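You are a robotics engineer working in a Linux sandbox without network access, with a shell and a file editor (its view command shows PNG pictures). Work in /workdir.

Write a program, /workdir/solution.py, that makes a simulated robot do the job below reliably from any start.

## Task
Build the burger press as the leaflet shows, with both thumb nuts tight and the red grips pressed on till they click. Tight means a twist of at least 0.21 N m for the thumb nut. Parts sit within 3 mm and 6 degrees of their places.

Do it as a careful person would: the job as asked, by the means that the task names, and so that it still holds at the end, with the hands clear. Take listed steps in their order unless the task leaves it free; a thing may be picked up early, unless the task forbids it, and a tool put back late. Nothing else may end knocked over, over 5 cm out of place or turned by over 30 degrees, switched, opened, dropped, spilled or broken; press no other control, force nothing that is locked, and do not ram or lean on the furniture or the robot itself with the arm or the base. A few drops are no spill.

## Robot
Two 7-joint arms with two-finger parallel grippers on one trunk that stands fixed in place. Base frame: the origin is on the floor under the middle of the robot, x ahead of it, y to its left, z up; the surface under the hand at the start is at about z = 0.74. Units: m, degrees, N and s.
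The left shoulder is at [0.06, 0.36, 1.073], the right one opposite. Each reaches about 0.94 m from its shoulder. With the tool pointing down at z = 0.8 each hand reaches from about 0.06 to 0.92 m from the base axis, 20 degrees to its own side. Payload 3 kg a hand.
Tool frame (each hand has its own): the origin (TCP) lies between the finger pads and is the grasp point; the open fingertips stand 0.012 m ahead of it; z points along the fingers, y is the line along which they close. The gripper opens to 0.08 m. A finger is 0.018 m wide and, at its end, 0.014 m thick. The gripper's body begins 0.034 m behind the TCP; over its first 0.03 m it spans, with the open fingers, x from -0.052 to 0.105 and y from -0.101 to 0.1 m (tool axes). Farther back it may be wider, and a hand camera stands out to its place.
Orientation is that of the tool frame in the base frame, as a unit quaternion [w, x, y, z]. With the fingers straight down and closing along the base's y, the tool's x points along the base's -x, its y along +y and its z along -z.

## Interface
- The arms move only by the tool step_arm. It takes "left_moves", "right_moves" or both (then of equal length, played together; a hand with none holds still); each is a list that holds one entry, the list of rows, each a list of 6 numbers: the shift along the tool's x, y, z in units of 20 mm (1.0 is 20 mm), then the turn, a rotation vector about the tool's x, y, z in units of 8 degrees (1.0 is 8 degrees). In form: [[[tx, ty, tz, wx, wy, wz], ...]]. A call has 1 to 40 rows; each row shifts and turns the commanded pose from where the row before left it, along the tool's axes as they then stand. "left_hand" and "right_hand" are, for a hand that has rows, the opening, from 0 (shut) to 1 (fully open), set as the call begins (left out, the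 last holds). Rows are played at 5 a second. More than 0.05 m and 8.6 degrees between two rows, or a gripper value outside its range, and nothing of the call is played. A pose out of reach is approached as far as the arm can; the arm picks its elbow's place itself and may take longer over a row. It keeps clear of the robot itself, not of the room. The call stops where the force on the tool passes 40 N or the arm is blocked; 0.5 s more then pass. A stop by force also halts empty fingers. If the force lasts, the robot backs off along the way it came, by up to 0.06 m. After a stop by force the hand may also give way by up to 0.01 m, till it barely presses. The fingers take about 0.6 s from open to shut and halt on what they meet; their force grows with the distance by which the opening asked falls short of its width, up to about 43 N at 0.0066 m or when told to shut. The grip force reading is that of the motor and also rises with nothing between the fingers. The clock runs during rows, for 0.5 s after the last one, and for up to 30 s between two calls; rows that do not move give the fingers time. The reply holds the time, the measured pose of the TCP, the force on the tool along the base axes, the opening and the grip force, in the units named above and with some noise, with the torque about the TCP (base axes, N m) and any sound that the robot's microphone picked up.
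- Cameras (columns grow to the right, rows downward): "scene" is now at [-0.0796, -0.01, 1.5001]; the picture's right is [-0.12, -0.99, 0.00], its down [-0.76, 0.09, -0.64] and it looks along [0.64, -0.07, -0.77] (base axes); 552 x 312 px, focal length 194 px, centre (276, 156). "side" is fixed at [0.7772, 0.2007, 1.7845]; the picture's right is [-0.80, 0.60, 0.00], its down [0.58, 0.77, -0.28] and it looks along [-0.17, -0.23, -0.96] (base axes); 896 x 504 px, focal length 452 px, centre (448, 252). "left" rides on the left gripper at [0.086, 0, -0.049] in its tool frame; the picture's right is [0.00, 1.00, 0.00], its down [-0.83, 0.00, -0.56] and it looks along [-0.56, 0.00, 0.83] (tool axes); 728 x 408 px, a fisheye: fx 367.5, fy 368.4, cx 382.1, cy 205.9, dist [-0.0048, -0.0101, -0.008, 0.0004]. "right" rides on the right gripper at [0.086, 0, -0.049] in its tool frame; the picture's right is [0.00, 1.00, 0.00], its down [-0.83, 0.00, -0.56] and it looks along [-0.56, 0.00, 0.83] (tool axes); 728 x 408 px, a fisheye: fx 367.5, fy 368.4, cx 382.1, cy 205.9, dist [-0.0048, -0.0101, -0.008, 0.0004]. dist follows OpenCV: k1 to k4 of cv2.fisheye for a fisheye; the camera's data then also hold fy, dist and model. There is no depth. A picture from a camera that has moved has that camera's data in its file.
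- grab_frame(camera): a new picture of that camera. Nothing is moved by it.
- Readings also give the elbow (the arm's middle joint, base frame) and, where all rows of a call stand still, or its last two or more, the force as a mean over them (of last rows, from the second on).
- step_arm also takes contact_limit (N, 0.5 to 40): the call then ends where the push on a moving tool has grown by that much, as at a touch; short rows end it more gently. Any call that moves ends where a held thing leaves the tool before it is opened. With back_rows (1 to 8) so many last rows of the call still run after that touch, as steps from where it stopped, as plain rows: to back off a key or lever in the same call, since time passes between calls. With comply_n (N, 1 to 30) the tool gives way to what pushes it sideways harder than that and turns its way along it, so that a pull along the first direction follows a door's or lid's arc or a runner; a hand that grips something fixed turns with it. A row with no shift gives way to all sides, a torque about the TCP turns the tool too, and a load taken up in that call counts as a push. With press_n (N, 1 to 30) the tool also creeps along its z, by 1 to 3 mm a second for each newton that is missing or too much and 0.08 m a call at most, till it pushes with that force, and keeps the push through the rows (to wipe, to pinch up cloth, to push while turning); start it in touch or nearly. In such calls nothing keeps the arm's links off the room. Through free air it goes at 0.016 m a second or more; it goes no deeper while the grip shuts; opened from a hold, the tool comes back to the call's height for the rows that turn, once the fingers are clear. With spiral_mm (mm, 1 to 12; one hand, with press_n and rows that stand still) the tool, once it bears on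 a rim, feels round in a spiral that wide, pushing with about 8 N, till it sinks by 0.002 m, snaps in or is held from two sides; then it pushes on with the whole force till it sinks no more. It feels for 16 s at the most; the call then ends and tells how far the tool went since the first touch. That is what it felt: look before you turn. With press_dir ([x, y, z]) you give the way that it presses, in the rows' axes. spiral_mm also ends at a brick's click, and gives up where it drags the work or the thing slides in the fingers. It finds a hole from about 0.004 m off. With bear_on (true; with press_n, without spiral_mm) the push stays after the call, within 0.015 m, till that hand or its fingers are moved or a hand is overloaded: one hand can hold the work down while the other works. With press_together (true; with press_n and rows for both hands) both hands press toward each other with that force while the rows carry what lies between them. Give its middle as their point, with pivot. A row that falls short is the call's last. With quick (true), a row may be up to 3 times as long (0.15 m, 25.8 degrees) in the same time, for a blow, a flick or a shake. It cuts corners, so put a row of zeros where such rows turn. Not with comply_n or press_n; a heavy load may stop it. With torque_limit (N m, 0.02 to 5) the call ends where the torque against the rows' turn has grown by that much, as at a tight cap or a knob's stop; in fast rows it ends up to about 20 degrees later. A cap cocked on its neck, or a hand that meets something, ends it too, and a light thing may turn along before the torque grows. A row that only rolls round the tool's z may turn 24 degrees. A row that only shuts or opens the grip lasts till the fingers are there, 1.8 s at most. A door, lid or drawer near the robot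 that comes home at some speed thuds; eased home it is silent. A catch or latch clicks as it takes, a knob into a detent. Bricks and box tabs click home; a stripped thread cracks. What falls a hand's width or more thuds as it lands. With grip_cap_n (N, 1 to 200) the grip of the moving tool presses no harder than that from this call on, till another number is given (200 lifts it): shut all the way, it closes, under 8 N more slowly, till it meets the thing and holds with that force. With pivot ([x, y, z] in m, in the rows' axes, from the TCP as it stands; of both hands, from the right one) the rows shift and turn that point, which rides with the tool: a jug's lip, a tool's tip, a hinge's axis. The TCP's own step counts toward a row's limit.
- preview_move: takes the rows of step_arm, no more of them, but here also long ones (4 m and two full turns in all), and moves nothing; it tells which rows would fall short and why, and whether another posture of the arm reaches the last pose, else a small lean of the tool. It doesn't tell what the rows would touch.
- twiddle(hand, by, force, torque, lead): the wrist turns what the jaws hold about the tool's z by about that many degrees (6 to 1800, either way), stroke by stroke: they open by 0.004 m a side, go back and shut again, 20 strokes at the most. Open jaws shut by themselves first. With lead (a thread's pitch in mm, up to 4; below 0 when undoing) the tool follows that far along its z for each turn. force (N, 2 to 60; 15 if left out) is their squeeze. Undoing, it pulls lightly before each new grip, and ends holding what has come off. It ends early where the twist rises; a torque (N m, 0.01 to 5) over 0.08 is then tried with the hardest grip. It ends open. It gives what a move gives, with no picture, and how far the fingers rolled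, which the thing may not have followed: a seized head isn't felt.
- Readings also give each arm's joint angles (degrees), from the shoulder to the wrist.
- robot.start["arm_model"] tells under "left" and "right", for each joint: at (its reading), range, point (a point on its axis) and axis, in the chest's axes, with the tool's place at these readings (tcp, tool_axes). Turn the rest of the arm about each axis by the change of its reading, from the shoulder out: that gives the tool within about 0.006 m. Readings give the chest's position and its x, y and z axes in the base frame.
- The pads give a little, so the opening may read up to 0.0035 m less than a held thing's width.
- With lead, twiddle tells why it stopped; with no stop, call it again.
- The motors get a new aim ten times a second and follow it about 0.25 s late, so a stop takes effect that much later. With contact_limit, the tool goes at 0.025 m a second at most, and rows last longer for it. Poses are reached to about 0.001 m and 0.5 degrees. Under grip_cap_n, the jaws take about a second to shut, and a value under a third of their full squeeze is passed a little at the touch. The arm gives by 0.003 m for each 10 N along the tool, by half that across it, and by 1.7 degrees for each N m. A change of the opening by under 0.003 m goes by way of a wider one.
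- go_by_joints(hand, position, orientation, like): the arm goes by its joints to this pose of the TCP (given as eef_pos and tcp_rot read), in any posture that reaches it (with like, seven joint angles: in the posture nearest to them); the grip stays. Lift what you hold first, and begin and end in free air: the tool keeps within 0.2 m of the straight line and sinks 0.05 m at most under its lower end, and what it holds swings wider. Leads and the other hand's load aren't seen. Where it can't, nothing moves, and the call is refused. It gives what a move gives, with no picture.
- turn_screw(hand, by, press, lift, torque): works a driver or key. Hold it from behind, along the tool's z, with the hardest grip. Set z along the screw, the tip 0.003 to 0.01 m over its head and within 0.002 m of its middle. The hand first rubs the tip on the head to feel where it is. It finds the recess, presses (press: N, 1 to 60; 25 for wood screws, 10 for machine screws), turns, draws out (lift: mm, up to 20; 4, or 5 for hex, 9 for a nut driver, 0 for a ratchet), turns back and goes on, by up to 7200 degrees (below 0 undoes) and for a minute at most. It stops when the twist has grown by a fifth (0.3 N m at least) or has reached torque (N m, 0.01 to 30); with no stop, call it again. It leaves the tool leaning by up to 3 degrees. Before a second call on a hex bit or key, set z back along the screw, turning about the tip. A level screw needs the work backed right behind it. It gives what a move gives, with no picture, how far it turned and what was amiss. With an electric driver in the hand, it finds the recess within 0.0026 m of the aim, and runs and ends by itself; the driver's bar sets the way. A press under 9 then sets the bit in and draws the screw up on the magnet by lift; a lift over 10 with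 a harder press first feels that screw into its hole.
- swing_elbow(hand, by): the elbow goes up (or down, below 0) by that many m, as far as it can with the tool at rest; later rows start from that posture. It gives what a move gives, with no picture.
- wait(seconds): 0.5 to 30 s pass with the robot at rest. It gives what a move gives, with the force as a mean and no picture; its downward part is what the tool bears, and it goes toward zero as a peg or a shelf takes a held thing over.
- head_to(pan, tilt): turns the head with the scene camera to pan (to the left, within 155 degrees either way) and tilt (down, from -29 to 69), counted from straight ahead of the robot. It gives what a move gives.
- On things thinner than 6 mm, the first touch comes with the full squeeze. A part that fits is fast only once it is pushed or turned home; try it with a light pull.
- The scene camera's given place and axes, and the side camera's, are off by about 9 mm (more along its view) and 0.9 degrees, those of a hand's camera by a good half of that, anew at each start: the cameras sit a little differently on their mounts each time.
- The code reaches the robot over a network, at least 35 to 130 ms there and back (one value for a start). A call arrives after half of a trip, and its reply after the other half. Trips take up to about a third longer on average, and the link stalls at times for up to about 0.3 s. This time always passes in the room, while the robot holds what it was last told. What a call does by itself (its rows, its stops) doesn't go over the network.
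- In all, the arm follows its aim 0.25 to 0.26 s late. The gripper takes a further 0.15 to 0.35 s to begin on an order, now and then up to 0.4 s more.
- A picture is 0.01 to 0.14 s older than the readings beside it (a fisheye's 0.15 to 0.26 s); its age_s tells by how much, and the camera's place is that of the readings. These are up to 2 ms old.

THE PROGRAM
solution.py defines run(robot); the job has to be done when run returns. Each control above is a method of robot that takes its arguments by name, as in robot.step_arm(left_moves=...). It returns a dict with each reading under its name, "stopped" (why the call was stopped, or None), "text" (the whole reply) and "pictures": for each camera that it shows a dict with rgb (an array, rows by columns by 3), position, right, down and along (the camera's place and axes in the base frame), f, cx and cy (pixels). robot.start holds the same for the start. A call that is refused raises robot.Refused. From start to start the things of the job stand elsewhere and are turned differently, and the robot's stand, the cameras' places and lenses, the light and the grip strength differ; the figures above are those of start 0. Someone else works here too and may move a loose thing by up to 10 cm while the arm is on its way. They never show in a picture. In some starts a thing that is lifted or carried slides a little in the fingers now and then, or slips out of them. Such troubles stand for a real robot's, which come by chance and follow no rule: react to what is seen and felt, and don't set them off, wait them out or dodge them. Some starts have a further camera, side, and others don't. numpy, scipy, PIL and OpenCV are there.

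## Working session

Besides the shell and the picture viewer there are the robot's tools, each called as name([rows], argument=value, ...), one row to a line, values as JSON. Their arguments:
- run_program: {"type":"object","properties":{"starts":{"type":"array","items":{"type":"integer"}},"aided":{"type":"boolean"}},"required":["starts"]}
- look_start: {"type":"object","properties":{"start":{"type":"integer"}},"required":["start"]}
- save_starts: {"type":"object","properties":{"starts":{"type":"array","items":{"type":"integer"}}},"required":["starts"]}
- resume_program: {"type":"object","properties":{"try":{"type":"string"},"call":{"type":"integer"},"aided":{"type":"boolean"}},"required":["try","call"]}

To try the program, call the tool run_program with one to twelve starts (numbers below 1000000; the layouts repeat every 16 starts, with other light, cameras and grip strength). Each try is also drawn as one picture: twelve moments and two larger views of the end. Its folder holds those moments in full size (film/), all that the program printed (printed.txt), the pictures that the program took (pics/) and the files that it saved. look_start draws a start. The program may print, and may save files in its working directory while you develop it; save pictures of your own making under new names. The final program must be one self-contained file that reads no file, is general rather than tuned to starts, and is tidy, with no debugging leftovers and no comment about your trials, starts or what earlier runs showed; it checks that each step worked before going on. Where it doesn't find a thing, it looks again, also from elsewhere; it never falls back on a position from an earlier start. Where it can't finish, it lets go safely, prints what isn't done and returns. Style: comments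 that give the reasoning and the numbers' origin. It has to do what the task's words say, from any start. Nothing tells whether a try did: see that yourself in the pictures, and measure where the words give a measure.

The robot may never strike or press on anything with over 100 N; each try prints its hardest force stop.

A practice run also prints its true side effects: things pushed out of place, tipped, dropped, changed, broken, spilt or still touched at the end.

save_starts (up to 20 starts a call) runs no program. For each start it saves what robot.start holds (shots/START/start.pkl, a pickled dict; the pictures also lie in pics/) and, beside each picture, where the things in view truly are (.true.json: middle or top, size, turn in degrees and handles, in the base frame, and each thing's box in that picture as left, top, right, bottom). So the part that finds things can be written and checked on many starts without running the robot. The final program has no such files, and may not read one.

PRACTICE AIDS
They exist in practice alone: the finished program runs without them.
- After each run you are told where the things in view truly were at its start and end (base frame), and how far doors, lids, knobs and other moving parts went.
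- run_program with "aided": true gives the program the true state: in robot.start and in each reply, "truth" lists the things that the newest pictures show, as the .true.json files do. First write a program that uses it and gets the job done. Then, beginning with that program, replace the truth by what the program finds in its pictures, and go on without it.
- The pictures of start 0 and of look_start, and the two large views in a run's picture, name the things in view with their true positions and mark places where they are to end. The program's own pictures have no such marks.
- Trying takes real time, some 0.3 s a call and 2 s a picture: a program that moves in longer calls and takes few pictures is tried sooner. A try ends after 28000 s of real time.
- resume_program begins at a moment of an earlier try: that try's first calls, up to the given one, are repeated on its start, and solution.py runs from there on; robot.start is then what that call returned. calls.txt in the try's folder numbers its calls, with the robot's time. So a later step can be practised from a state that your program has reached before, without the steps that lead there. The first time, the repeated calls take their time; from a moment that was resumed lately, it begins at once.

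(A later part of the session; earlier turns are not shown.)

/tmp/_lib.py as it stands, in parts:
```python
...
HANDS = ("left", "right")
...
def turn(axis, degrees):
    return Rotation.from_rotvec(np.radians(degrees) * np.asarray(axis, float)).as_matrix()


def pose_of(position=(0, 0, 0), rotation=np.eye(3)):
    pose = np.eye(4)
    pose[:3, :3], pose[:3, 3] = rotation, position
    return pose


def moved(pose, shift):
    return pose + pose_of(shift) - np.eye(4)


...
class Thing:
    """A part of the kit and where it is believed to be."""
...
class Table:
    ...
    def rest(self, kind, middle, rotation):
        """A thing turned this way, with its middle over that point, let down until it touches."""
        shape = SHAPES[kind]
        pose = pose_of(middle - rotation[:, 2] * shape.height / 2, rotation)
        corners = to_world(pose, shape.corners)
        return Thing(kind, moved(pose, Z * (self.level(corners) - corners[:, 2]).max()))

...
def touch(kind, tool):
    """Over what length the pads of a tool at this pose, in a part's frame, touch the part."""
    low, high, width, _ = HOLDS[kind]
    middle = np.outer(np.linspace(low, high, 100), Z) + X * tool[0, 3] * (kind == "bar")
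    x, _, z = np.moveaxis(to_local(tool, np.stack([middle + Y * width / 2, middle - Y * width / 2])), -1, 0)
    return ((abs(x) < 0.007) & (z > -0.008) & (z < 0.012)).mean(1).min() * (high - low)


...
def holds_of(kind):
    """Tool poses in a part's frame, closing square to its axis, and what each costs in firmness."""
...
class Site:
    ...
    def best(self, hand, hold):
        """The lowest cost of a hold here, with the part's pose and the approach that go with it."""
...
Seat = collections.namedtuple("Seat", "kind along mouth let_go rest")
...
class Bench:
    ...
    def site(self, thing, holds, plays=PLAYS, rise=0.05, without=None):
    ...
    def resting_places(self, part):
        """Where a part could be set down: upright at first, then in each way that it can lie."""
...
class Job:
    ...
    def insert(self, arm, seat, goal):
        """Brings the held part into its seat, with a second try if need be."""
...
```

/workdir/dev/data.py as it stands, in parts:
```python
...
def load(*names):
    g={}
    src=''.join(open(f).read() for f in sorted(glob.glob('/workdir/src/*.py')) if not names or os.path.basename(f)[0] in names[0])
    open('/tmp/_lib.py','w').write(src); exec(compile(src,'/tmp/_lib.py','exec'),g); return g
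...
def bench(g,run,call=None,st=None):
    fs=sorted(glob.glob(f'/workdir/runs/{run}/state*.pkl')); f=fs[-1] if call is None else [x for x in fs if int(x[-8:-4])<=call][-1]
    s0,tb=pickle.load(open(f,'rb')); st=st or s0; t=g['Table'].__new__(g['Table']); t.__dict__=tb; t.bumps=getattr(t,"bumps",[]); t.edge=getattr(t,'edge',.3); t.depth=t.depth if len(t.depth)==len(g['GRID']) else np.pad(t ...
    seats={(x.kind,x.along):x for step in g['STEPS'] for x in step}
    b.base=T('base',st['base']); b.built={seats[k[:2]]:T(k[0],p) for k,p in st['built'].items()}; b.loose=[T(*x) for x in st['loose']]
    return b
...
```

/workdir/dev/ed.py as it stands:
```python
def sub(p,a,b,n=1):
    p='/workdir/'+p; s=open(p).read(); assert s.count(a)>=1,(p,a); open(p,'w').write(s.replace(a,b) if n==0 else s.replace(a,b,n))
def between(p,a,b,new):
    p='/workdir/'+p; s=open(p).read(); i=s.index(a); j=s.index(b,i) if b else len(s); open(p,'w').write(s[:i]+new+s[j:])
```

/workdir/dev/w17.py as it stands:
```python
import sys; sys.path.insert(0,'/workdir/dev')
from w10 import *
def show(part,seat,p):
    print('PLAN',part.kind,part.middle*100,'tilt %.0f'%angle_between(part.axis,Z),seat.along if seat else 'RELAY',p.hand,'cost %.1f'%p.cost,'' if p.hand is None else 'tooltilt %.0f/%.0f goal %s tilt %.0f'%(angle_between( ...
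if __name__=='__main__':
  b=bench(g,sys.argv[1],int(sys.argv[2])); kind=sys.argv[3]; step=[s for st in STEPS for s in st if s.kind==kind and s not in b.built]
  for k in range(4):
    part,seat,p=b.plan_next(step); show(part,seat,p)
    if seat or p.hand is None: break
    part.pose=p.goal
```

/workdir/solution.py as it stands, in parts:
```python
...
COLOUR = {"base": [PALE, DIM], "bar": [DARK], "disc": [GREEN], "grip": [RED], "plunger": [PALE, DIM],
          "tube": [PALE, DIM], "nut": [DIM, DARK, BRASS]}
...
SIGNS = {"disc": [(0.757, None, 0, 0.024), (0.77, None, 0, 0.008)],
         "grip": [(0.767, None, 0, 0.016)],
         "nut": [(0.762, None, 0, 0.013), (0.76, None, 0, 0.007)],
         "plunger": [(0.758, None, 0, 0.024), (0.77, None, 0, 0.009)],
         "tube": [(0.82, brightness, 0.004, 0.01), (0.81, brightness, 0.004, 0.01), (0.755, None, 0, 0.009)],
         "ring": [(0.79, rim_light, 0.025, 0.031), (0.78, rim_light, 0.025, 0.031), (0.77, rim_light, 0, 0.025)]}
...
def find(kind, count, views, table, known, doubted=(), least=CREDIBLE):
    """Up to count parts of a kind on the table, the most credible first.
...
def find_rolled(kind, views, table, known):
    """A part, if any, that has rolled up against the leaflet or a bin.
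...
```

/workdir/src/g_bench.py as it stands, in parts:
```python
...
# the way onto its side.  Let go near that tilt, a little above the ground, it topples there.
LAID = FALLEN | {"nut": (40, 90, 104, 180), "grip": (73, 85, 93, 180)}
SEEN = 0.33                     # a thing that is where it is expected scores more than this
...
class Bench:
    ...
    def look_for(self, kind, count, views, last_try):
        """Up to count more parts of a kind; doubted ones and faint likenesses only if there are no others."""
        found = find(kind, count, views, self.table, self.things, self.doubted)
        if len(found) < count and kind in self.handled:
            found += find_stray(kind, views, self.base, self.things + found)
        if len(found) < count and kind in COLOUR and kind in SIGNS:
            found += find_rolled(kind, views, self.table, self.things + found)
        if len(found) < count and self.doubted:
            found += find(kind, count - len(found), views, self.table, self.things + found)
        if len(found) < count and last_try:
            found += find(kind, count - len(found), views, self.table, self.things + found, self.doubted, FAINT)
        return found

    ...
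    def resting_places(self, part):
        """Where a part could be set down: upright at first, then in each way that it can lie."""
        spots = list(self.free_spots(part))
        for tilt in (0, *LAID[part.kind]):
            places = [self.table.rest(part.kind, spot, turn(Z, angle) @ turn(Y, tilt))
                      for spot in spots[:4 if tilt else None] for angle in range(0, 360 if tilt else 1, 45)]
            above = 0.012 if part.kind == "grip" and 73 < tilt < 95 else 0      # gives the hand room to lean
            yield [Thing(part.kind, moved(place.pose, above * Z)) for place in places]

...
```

```bash
cd /workdir; for d in runs/032_*; do echo $d; grep -E "^(PLAN|TROUBLE|STOCK|  (LOOSE|HOLD|LOWER))|stopped in" $d/log.txt | sed -E 's/ (ba|di|pl|tu|nu|ri)[0-9]+,-?[0-9]+(\/[0-9]+)?//g' | cut -c1-165 | head -26; done
```

```text
runs/032_start104
STOCK v14 missing {} 32s gr84,-50/140 gr76,-57 gr56,-57
STOCK v14 missing {} 3s gr84,-49/140 gr76,-57 gr56,-57
PLAN call 22 grip [84.3, -49.5, 76.0] RELAY right cost 186.0 51.2s tilt 21 pitch -160 at [-1.7, 0.0, 11.3] open 0.056 drag 0.000 goal [42.0, -37.0, 77.2]
  LOOSE v15 grip moved [0.2, 0.0, 0.2] cred 0.76 ERR [-0.4, 0.0, -0.2] tilt 139.6/139
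  LOOSE v16 grip moved [-0.1, 0.0, 0.0] cred 0.55 ERR [-0.5, 0.1, -0.2] tilt 138.5/139
  HOLD v17 grip  foot by [0.7, 0.2, 0.0] [-0.1, 0.0, -0.2] agr 0.48 ERR [-0.7, 0.3, 0.1] tilt 179.6/178
 #37 86.0 r 4 {'contact_limit': 3} [0.4211, -0.369, 0.761] F [-0.4, -0.3, 1.6] w 0.035 j [150, -50, 31, -15] stopped in row 4 (right hand): TOUCH
TROUBLE the grip may have rolled since it was laid down
STOCK v31 missing {} 2s gr42,-37/179
PLAN call 64 grip [42.0, -37.0, 75.6] RELAY right cost 181.4 51.6s tilt 12 pitch -168 at [0.0, 0.0, 16.0] open 0.056 drag 0.000 goal [42.0, -20.8, 77.2]
TROUBLE the grip isn't where it was
  LOOSE v32 grip moved [2.8, -2.0, 0.0] cred 0.00 ERR [13.0, -98.8, -0.2] tilt 179.4/180
STOCK v46 missing {} 2s gr41,-27/180
PLAN call 94 grip [41.0, -27.3, 75.5] RELAY right cost 181.4 35.4s tilt 12 pitch -168 at [0.0, 0.0, 16.0] open 0.056 drag 0.000 goal [42.0, -28.9, 77.2]
  LOOSE v47 grip moved [0.1, 0.1, 0.1] cred 0.80 ERR [0.2, -0.0, -0.5] tilt 179.3/180
  LOOSE v48 grip moved [-0.1, 0.3, 0.2] cred 0.53 ERR [0.1, 0.2, -0.3] tilt 178.0/180
  HOLD v49 grip  foot by [0.1, 0.4, -0.0] [0.0, -0.0, 0.1] agr 0.48 ERR [0.3, 0.5, -0.7] tilt 179.7/178
 #110 251.8 r 5 {'contact_limit': 3} [0.4214, -0.2879, 0.7548] F [-0.3, 0.4, 0.7] w 0.0351 j [148, -49, 30, 18] stopped in row 5 (right hand): TOUCH
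TROUBLE the grip may have rolled since it was laid down
STOCK v63 missing {} 3s gr42,-29/180
PLAN call 137 grip [42.0, -28.9, 75.6] RELAY right cost 181.4 42.9s tilt 12 pitch -168 at [0.0, 0.0, 16.0] open 0.056 drag 0.000 goal [42.0, -20.8, 77.2]
  LOOSE v64 grip moved [0.5, 0.3, 0.0] cred 0.77 ERR [0.3, 0.5, -0.4] tilt 178.4/180
  LOOSE v65 grip moved [-0.1, 0.0, 0.1] cred 0.54 ERR [0.2, 0.5, -0.3] tilt 177.4/180
  HOLD v66 grip  foot by [0.4, 0.3, -0.0] [0.0, 0.0, 0.0] agr 0.49 ERR [0.3, 0.7, 0.0] tilt 179.7/177
 #152 346.2 r 6 {'contact_limit': 3} [0.421, -0.2072, 0.756] F [0.8, 0.0, 0.3] w 0.0352 j [144, -44, 33, 13] stopped in row 6 (right hand): TOUCH
TROUBLE the grip may have rolled since it was laid down
runs/032_start120
STOCK v14 missing {} 25s gr84,-50/141 gr76,-57 gr56,-57
STOCK v14 missing {} 4s gr84,-50/141 gr76,-57 gr56,-57
PLAN call 22 grip [84.3, -49.6, 76.0] RELAY right cost 185.2 53.1s tilt 19 pitch -160 at [0.0, 0.0, 16.0] open 0.056 drag 0.000 goal [42.0, -37.0, 77.2]
  LOOSE v15 grip moved [-0.4, 0.7, 0.1] cred 0.74 ERR [-1.3, 0.1, 0.5] tilt 139.9/139
  LOOSE v16 grip moved [-0.4, 0.1, 0.2] cred 0.51 ERR [-1.7, 0.2, 0.7] tilt 139.0/139
  HOLD v17 grip  foot by [0.5, 0.3, -0.0] [-0.0, -0.0, -0.1] agr 0.41 ERR [-1.0, -0.5, 2.1] tilt 179.8/179
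 #36 85.3 r 6 {'contact_limit': 3} [0.4196, -0.3703, 0.7567] F [0.6, -0.5, 0.1] w 0.0349 j [150, -48, 30, -15] stopped in row 5 (right hand): TOUCH
TROUBLE the grip may have rolled since it was laid down
STOCK v31 missing {} 2s gr42,-37/179
PLAN call 63 grip [41.9, -37.0, 75.7] RELAY left cost 16.6 35.3s tilt 27 pitch 152 at [2.3, 0.0, 11.6] open 0.056 drag 0.000 goal [42.4, 7.8, 77.1]
  LOOSE v32 grip moved [0.8, 1.0, -0.3] cred 0.58 ERR [-0.1, 0.6, 1.1] tilt 177.7/180
  LOOSE v33 grip moved [-0.0, -0.2, -0.2] cred 0.60 ERR [-0.1, 0.4, 0.9] tilt 176.5/180
  HOLD v34 grip  foot by [0.3, 0.3, -0.0] [-0.0, 0.0, 0.0] agr 0.67 ERR [-0.5, -0.6, 1.0] tilt 93.2/96
TROUBLE the grip may have rolled since it was laid down
STOCK v48 missing {} 2s gr42,8/70
PLAN call 106 grip [42.2, 8.4, 75.7] -0.078 right cost 5.1 0.9s tilt 38 pitch -32 at [0.0, 0.0, 25.0] open 0.056 drag 0.000 goal [58.8, -34.8, 86.1]
  LOOSE v49 grip moved [0.4, 1.2, -0.0] cred 0.73 ERR [0.1, 0.9, 0.4] tilt 71.1/73
  LOOSE v50 grip moved [0.0, 0.1, -0.0] cred 0.55 ERR [0.1, 0.9, 0.3] tilt 70.5/73
  HOLD v51 grip  foot by [-0.7, 0.4, 0.0] [0.0, -0.0, -0.0] agr 0.55 ERR [0.7, 1.1, 0.0] tilt 70.6/73
runs/032_start88
STOCK v14 missing {} 28s gr84,-50/139 gr76,-57 gr56,-57
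STOCK v14 missing {} 3s gr84,-50/140 gr76,-57 gr56,-57
PLAN call 22 grip [84.4, -49.5, 75.9] RELAY right cost 186.5 53.0s tilt 20 pitch -160 at [-1.7, 0.0, 11.3] open 0.056 drag 0.000 goal [42.0, -37.3, 77.2]
  LOOSE v15 grip moved [0.9, 0.2, 0.2] cred 0.68 ERR [1.3, 0.1, -0.4] tilt 138.6/139
  LOOSE v16 grip moved [-0.5, -0.0, 0.3] cred 0.74 ERR [0.8, 0.1, -0.0] tilt 137.6/139
  HOLD v17 grip  foot by [0.9, 0.5, -0.0] [-0.0, 0.0, -0.0] agr 0.43 ERR [-0.1, 0.3, -0.5] tilt 179.5/178
 #37 87.0 r 5 {'contact_limit': 3} [0.4214, -0.3707, 0.7607] F [0.3, 0.0, -0.2] w 0.0343 j [150, -50, 31, -15] stopped in row 5 (right hand): TOUCH
TROUBLE the grip may have rolled since it was laid down
STOCK v31 missing {} 3s gr42,-37/179
PLAN call 64 grip [42.0, -37.3, 75.6] RELAY right cost 181.4 47.1s tilt 12 pitch -168 at [0.0, 0.0, 16.0] open 0.056 drag 0.000 goal [42.0, -29.2, 77.2]
  LOOSE v32 grip moved [0.7, 0.2, 0.1] cred 0.79 ERR [0.6, 0.6, -0.3] tilt 178.8/180
  LOOSE v33 grip moved [-0.0, 0.0, 0.2] cred 0.53 ERR [0.6, 0.6, -0.1] tilt 178.1/180
  HOLD v34 grip  foot by [0.1, 0.3, -0.0] [0.0, 0.0, 0.1] agr 0.43 ERR [0.6, 0.7, -0.5] tilt 179.7/178
 #80 182.7 r 5 {'contact_limit': 3} [0.4213, -0.2929, 0.7565] F [-0.5, 0.4, 0.3] w 0.0346 j [150, -36, 26, 9] stopped in row 5 (right hand): TOUCH
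TROUBLE the grip may have rolled since it was laid down
STOCK v48 missing {} 2s gr42,-29/179
PLAN call 107 grip [42.0, -29.3, 75.5] RELAY right cost 181.4 37.8s tilt 12 pitch -168 at [0.0, 0.0, 16.0] open 0.056 drag 0.000 goal [42.0, -29.2, 77.2]
  LOOSE v49 grip moved [1.1, 0.5, -0.0] cred 0.73 ERR [1.8, 0.6, -0.6] tilt 178.4/180
  LOOSE v50 grip moved [-0.0, 0.0, 0.2] cred 0.47 ERR [1.7, 0.6, -0.5] tilt 176.9/180
  HOLD v51 grip  foot by [0.5, 0.1, -0.0] [0.0, 0.0, 0.0] agr 0.39 ERR [0.8, 0.4, -0.3] tilt 179.8/177
 #123 278.6 r 6 {'contact_limit': 3} [0.4216, -0.2912, 0.7558] F [0.1, -0.1, -0.4] w 0.0346 j [151, -27, 23, 3] stopped in row 6 (right hand): TOUCH
TROUBLE the grip may have rolled since it was laid down
STOCK v65 missing {} 2s gr42,-29/180
PLAN call 150 grip [41.9, -29.2, 75.6] RELAY right cost 181.4 38.2s tilt 12 pitch -168 at [0.0, 0.0, 16.0] open 0.056 drag 0.000 goal [42.0, -29.2, 77.2]
  LOOSE v66 grip moved [1.2, 0.7, 0.0] cred 0.71 ERR [1.6, 0.7, -0.4] tilt 178.7/180
  LOOSE v67 grip moved [0.0, 0.1, 0.1] cred 0.49 ERR [1.6, 0.8, -0.3] tilt 177.0/180
```

```bash
cd /workdir && export OMP_NUM_THREADS=1 OPENBLAS_NUM_THREADS=1; cat > dev/w28.py <<'E'
import sys; sys.path.insert(0,'/workdir/dev')
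from w17 import *
def case(run,call):
    st,tb=pickle.load(open(f'/workdir/runs/{run}/state{call:04d}.pkl','rb')); extra=[Thing('tube',pose_of((0,0,0)))][:0]
    keep=[Thing(k[0],p) for k,p in st['built'].items() if k[1]>5]; st['built']={k:p for k,p in st['built'].items() if k[1]<5}
    b=bench(g,run,call,st); part=[t for t in b.loose if t.kind=='grip'][0]
    for i,t in enumerate(keep): b.built[Seat('grip',9+i,0,0,0)]=t
    return b,part
if __name__=='__main__':
  holds,costs=holds_of('grip'); pitch=np.degrees(np.arctan2(-holds[:,0,2],-holds[:,2,2]))
  def ok(site,lim=115): return {hand[0]:sorted({int(round(pitch[h])) for h in range(len(holds)) if lim<abs(pitch[h])<161 and np.isfinite(site.best(hand,h)[0])}) for hand in HANDS}
  b,part=case(sys.argv[1],int(sys.argv[2])); print(part.middle*100,'source',ok(b.site(part,holds)))
  groups=list(b.resting_places(part))
  for sp in range(4):
    S=[ok(b.site(t,holds,without=part)) for t in groups[3][8*sp:8*sp+8:2]]
    print(groups[3][8*sp].middle*100,{h:sorted({p for s in S for p in s[h]}) for h in 'lr'},flush=True)
E
python3 dev/w28.py 032_start104 64 > /tmp/o1 & python3 dev/w28.py 032_start104 137; wait; cat /tmp/o1
```

```text
[ 42.  -28.9  75.6] source {'l': [-160, -152, -144, -136, -128, 160], 'r': [-160, -152, -144, -136, -128, 160]}
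[ 42.  -28.9  77. ] {'l': [-120, 120, 128, 136, 144, 152], 'r': [-120, 120, 128, 136, 144, 152]}
[ 70.8 -13.6  78. ] {'l': [-120, 120, 128, 136, 144, 152], 'r': [-120, 120, 128, 136, 144, 152]}
[43.5  9.2 77. ] {'l': [-120, 120, 128, 136, 144, 152], 'r': [-120, 120, 128, 136, 144, 152]}
[ 42.  -20.8  77. ] {'l': [-120, 120, 128, 136, 144, 152], 'r': [-120, 120, 128, 136, 144, 152]}
[ 42.  -37.   75.6] source {'l': [-160, -152, -144, -136, -128, 160], 'r': [-160, -152, -144, -136, -128, 160]}
[ 42.  -28.9  77. ] {'l': [-120, 120, 128, 136, 144, 152], 'r': [-120, 120, 128, 136, 144, 152]}
[ 70.8 -13.6  78. ] {'l': [-120, 120, 128, 136, 144, 152], 'r': [-120, 120, 128, 136, 144, 152]}
[43.5  9.2 77. ] {'l': [-120, 120, 128, 136, 144, 152], 'r': [-120, 120, 128, 136, 144, 152]}
[ 42.  -20.8  77. ] {'l': [-120, 120, 128, 136, 144, 152], 'r': [-120, 120, 128, 136, 144, 152]}
```

```bash
cd /workdir && export OMP_NUM_THREADS=1 OPENBLAS_NUM_THREADS=1; cat > dev/w29.py <<'E'
import sys; sys.path.insert(0,'/workdir/dev')
from w28 import *
holds,costs=holds_of('grip'); pitch=np.degrees(np.arctan2(-holds[:,0,2],-holds[:,2,2]))
b,part=case('032_start104',137); b.loose=[part]
sel=[h for h in range(len(holds)) if round(pitch[h]) in (-128,-136,152,160)]; H=holds[sel]
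def ok(t): 
    s=b.site(t,H,without=part); return {h for h in range(len(H)) if np.isfinite(s.best('right',h)[0])}
name=lambda S:[(int(round(pitch[sel[h]])),round(H[h][2,3]*1e3,1),round(touch('grip',H[h])*1e3)) for h in sorted(S)]
for dz in (-.0015,0,.001):
    part.pose=moved(b.table.rest('grip',np.array([.42,-.289,0]),turn(Y,179)).pose,dz*Z); src=ok(part); print(dz,'src',name(src))
    if dz==-.0015: S0=src
    if dz==0: S1=src
for tilt in (89,93,97):
  for lift in (.012,.015,.018,.021):
    t=b.table.rest('grip',np.array([.68,0,0]),turn(Z,0)@turn(Y,tilt)); S=set()
    for a in (0,90,180): t=b.table.rest('grip',np.array([.68,0,0]),turn(Z,a)@turn(Y,tilt)); t.pose=moved(t.pose,lift*Z); S|=ok(t)
    print(tilt,lift,name(S&S1),'| low',name(S&S0))
E
time python3 dev/w29.py
```

```text
-0.0015 src [(-136, np.float64(12.4), 11), (-136, np.float64(13.5), 9), (-128, np.float64(12.9), 10), (-128, np.float64(10.5), 6), (160, np.float64(11.3), 8), (160, np.float64(11.5), 8)]
0 src [(-136, np.float64(16.0), 11), (-136, np.float64(12.4), 11), (-136, np.float64(13.5), 9), (-128, np.float64(12.9), 10), (-128, np.float64(10.5), 6), (-128, np.float64(14.5), 10), (160, np.float64(16.0), 11), (160, np.float64(11.3), 8), (160, np.float64(15.3), 11), (160, np.float64(11.5), 8), (160, np.float64(16.5), 11)]
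0.001 src [(-136, np.float64(16.0), 11), (-136, np.float64(12.4), 11), (-136, np.float64(16.4), 11), (-136, np.float64(13.5), 9), (-128, np.float64(12.9), 10), (-128, np.float64(10.5), 6), (-128, np.float64(14.5), 10), (160, np.float64(16.0), 11), (160, np.float64(11.3), 8), (160, np.float64(15.3), 11), (160, np.float64(11.5), 8), (160, np.float64(16.5), 11)]
89 0.012 [] | low []
89 0.015 [] | low []
89 0.018 [] | low []
89 0.021 [] | low []
93 0.012 [] | low []
93 0.015 [(-128, np.float64(10.5), 6), (-128, np.float64(14.5), 10)] | low [(-128, np.float64(10.5), 6)]
93 0.018 [(-128, np.float64(12.9), 10), (-128, np.float64(10.5), 6), (-128, np.float64(14.5), 10)] | low [(-128, np.float64(12.9), 10), (-128, np.float64(10.5), 6)]
93 0.021 [(-128, np.float64(12.9), 10), (-128, np.float64(10.5), 6), (-128, np.float64(14.5), 10)] | low [(-128, np.float64(12.9), 10), (-128, np.float64(10.5), 6)]
97 0.012 [(-128, np.float64(12.9), 10), (-128, np.float64(10.5), 6), (-128, np.float64(14.5), 10)] | low [(-128, np.float64(12.9), 10), (-128, np.float64(10.5), 6)]
97 0.015 [(-128, np.float64(12.9), 10), (-128, np.float64(10.5), 6), (-128, np.float64(14.5), 10)] | low [(-128, np.float64(12.9), 10), (-128, np.float64(10.5), 6)]
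97 0.018 [(-128, np.float64(12.9), 10), (-128, np.float64(10.5), 6), (-128, np.float64(14.5), 10)] | low [(-128, np.float64(12.9), 10), (-128, np.float64(10.5), 6)]
97 0.021 [(-128, np.float64(12.9), 10), (-128, np.float64(10.5), 6), (-128, np.float64(14.5), 10), (160, np.float64(11.5), 8), (160, np.float64(16.5), 11)] | low [(-128, np.float64(12.9), 10), (-128, np.float64(10.5), 6), (160, np.float64(11.5), 8)]
real	0m3.999s
user	0m3.909s
sys	0m0.084s
```

```bash
cd /workdir && python3 - <<'E'
import sys,pickle; sys.path.insert(0,'dev')
from ed import *
sub('src/g_bench.py','"grip": (73, 85, 93, 180)','"grip": (73, 93, 97, 180)')
sub('src/g_bench.py','above = 0.012 if part.kind == "grip" and 73 < tilt < 95 else 0      #','above = 0.018 if part.kind == "grip" and 73 < tilt < 100 else 0     #')
for s in (104,88):
    st,tb=pickle.load(open(f'runs/032_start{s}/state0064.pkl','rb'))
    st['loose']+=[(k[0],p) for k,p in st['built'].items()]; st['built']={}; st['tight']=[]
    pickle.dump((st,tb),open(f'states/s{s}_0064.pkl','wb'))
E
bash dev/build.sh "troubles=3,only=1,state='/workdir/states/s88_0064.pkl'"
```

```text
2336 solution.py
```

resume_program(try="032_start88", call=64, aided=true)

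```text
start 88: the program ran to its end; ended at 240 s after 53 calls; force stops 0; side effects: press grip0 is still touched; picture: runs/033_start88/film.png
truly, at the start (base frame, m): press base middle [0.588, -0.27, 0.815], turned -90.0 degrees; mould disc middle [0.563, -0.07, 0.755], turned -90.0 degrees; mould ring middle [0.473, -0.066, 0.76], turned -120.0 degrees; plunger middle [0.756, -0.649, 0.796], turned -25.0 degrees; mould disc middle [0.655, -0.044, 0.755], turned 71.0 degrees; mould ring middle [0.772, 0.112, 0.77], turned -117.0 degrees; plunger middle [0.527, -0.652, 0.796], turned -86.0 degrees; mould disc middle [0.739, 0.023, 0.755], turned 107.0 degrees; mould ring middle [0.594, 0.144, 0.767], turned -66.0 degrees; plunger middle [0.652, -0.504, 0.796], turned 44.0 degrees; bridge bar middle [0.795, -0.257, 0.756], turned -88.0 degrees; spacer tube middle [0.68, -0.249, 0.785], turned -112.0 degrees; spacer tube middle [0.551, 0.009, 0.785], turned -153.0 degrees; palm grip middle [0.844, -0.495, 0.76], turned 83.0 degrees; palm grip middle [0.557, -0.573, 0.766], turned 39.0 degrees; palm grip middle [0.761, -0.57, 0.766], turned 151.0 degrees
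truly, at the end (base frame, m): press base middle [0.588, -0.27, 0.815], turned -90.0 degrees; mould disc middle [0.563, -0.07, 0.755], turned -90.0 degrees; mould ring middle [0.473, -0.066, 0.76], turned -120.0 degrees; plunger middle [0.756, -0.649, 0.796], turned -25.0 degrees; mould disc middle [0.655, -0.044, 0.755], turned 71.0 degrees; mould ring middle [0.772, 0.112, 0.77], turned -117.0 degrees; plunger middle [0.527, -0.652, 0.796], turned -86.0 degrees; mould disc middle [0.739, 0.023, 0.755], turned 107.0 degrees; mould ring middle [0.594, 0.144, 0.767], turned -66.0 degrees; plunger middle [0.652, -0.504, 0.796], turned 44.0 degrees; bridge bar middle [0.795, -0.257, 0.756], turned -88.0 degrees; spacer tube middle [0.68, -0.249, 0.785], turned -112.0 degrees; spacer tube middle [0.551, 0.009, 0.785], turned -153.0 degrees; palm grip middle [0.419, -0.385, 0.757], turned 8.0 degrees; palm grip middle [0.557, -0.573, 0.766], turned 39.0 degrees; palm grip middle [0.761, -0.57, 0.766], turned 151.0 degrees
Looking the table over again: the grip may have rolled since it was laid down.
dev stop
```

```bash
cd /workdir; for d in runs/033_*; do echo $d; grep -E "^(PLAN|TROUBLE|STOCK|  (LOOSE|HOLD|LOWER))|stopped in|_hand': 0.0" $d/log.txt | sed -E 's/ (ba|di|pl|tu|nu|ri)[0-9]+,-?[0-9]+(\/[0-9]+)?//g' | cut -c1-165 | head -26; done
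```

```text
runs/033_start88
PLAN call 64 grip [42.0, -37.3, 75.6] RELAY right cost 16.0 23.3s tilt 21 pitch 160 at [0.0, 0.0, 16.0] open 0.056 drag 0.000 goal [42.0, -38.9, 77.7]
  LOOSE v1 grip moved [-0.2, 1.2, 0.0] cred 0.81 ERR [-0.2, 1.5, -0.3] tilt 179.3/180
  LOOSE v2 grip moved [0.1, -0.0, 0.1] cred 0.58 ERR [-0.2, 1.5, -0.2] tilt 179.2/180
 #73 161.8 r 2 {'right_hand': 0.0} [0.4191, -0.3702, 0.756] F [0.7, -0.6, -0.5] w 0.0349 j [154, 59, 10, -146] 
  HOLD v3 grip SLID foot by [1.3, 0.0, -2.1] [-0.1, 5.7, 0.1] agr 0.63 ERR [0.1, -1.2, 2.5] tilt 87.1/93
TROUBLE the grip may have rolled since it was laid down
STOCK v17 missing {} 2s gr42,-38/71
PLAN call 106 grip [42.0, -38.5, 75.7] -0.078 right cost 5.0 0.8s tilt 39 pitch -32 at [0.0, 0.0, 25.0] open 0.056 drag 0.000 goal [58.8, -34.7, 86.1]
  LOOSE v18 grip moved [-0.2, 0.4, -0.0] cred 0.73 ERR [-0.3, 0.7, -0.4] tilt 71.6/73
  LOOSE v19 grip moved [-0.0, 0.0, -0.1] cred 0.56 ERR [-0.4, 0.7, -0.5] tilt 72.4/73
 #115 238.7 r 2 {'right_hand': 0.0} [0.4195, -0.3762, 0.7595] F [-0.2, -0.1, 0.2] w 0.0347 j [151, -42, 25, -30] 
  HOLD v20 grip  foot by [-0.8, 0.3, 0.0] [0.0, -0.0, -0.1] agr 0.54 ERR [-0.0, 1.2, -1.1] tilt 72.4/73
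```

```bash
cd /workdir && export OMP_NUM_THREADS=1 OPENBLAS_NUM_THREADS=1; python3 - <<'E'
import sys; sys.path.insert(0,'dev')
from ed import *
sub('src/g_bench.py','''        if len(found) < count and kind in COLOUR and kind in SIGNS:
            found += find_rolled(kind, views, self.table, self.things + found)
        if len(found) < count and self.doubted:
            found += find(kind, count - len(found), views, self.table, self.things + found)
''','''        if len(found) < count and self.doubted:
            found += find(kind, count - len(found), views, self.table, self.things + found)
        if len(found) < count and kind in COLOUR and kind in SIGNS:
            found += find_rolled(kind, views, self.table, self.things + found)
''')
E
awk 'length>120' src/*.py; timeout 400 bash dev/all.sh t11.py 2>&1 | cut -c1-100 | grep -v '\[\]$'; bash dev/build.sh; cp solution.py /tmp/solution_v6.py; cp -r src /tmp/src_v6; python3 -m pyflakes solution.py 2>&1 | head; sed -n 1,32p solution.py; grep -n -i -E "open\(|pickle|trial|start [0-9]|debug|truth" solution.py | head
```

```text
2167 solution.py
python3.13: No module named pyflakes
"""Builds the burger press: discs, rings, plungers, tubes, bar, thumb nuts, grips.

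The two hand cameras first survey the table, which also calibrates them.  Every part is then
found by fitting its outline to the pictures.  Each is looked at again before it is picked up,
measured in the fingers, set down by touch, and checked in its place afterwards.
Units are metres, newtons and degrees; a pose is a 4 x 4 matrix.
"""
import collections
import contextlib
import functools
import itertools

import cv2
import numpy as np
from scipy import linalg, ndimage
from scipy.optimize import least_squares, linear_sum_assignment
from scipy.spatial.transform import Rotation

HANDS = ("left", "right")
X, Y, Z = np.eye(3)


# ---------------------------------------------------------------- poses

def unit(v):
    return v / (np.linalg.norm(v, axis=-1, keepdims=True) + 1e-12)


def dot(a, b):
    return (a * b).sum(-1, keepdims=True)


697:            trial = Thing("grip", pose_of(feet[darkness.argmax()], swing(Z, axes[darkness.argmax()])))
698:            fit([trial], views, others)
699:            if credibility(trial, views, others) > credibility(grip, views, others):
700:                grip.pose = trial.pose
```

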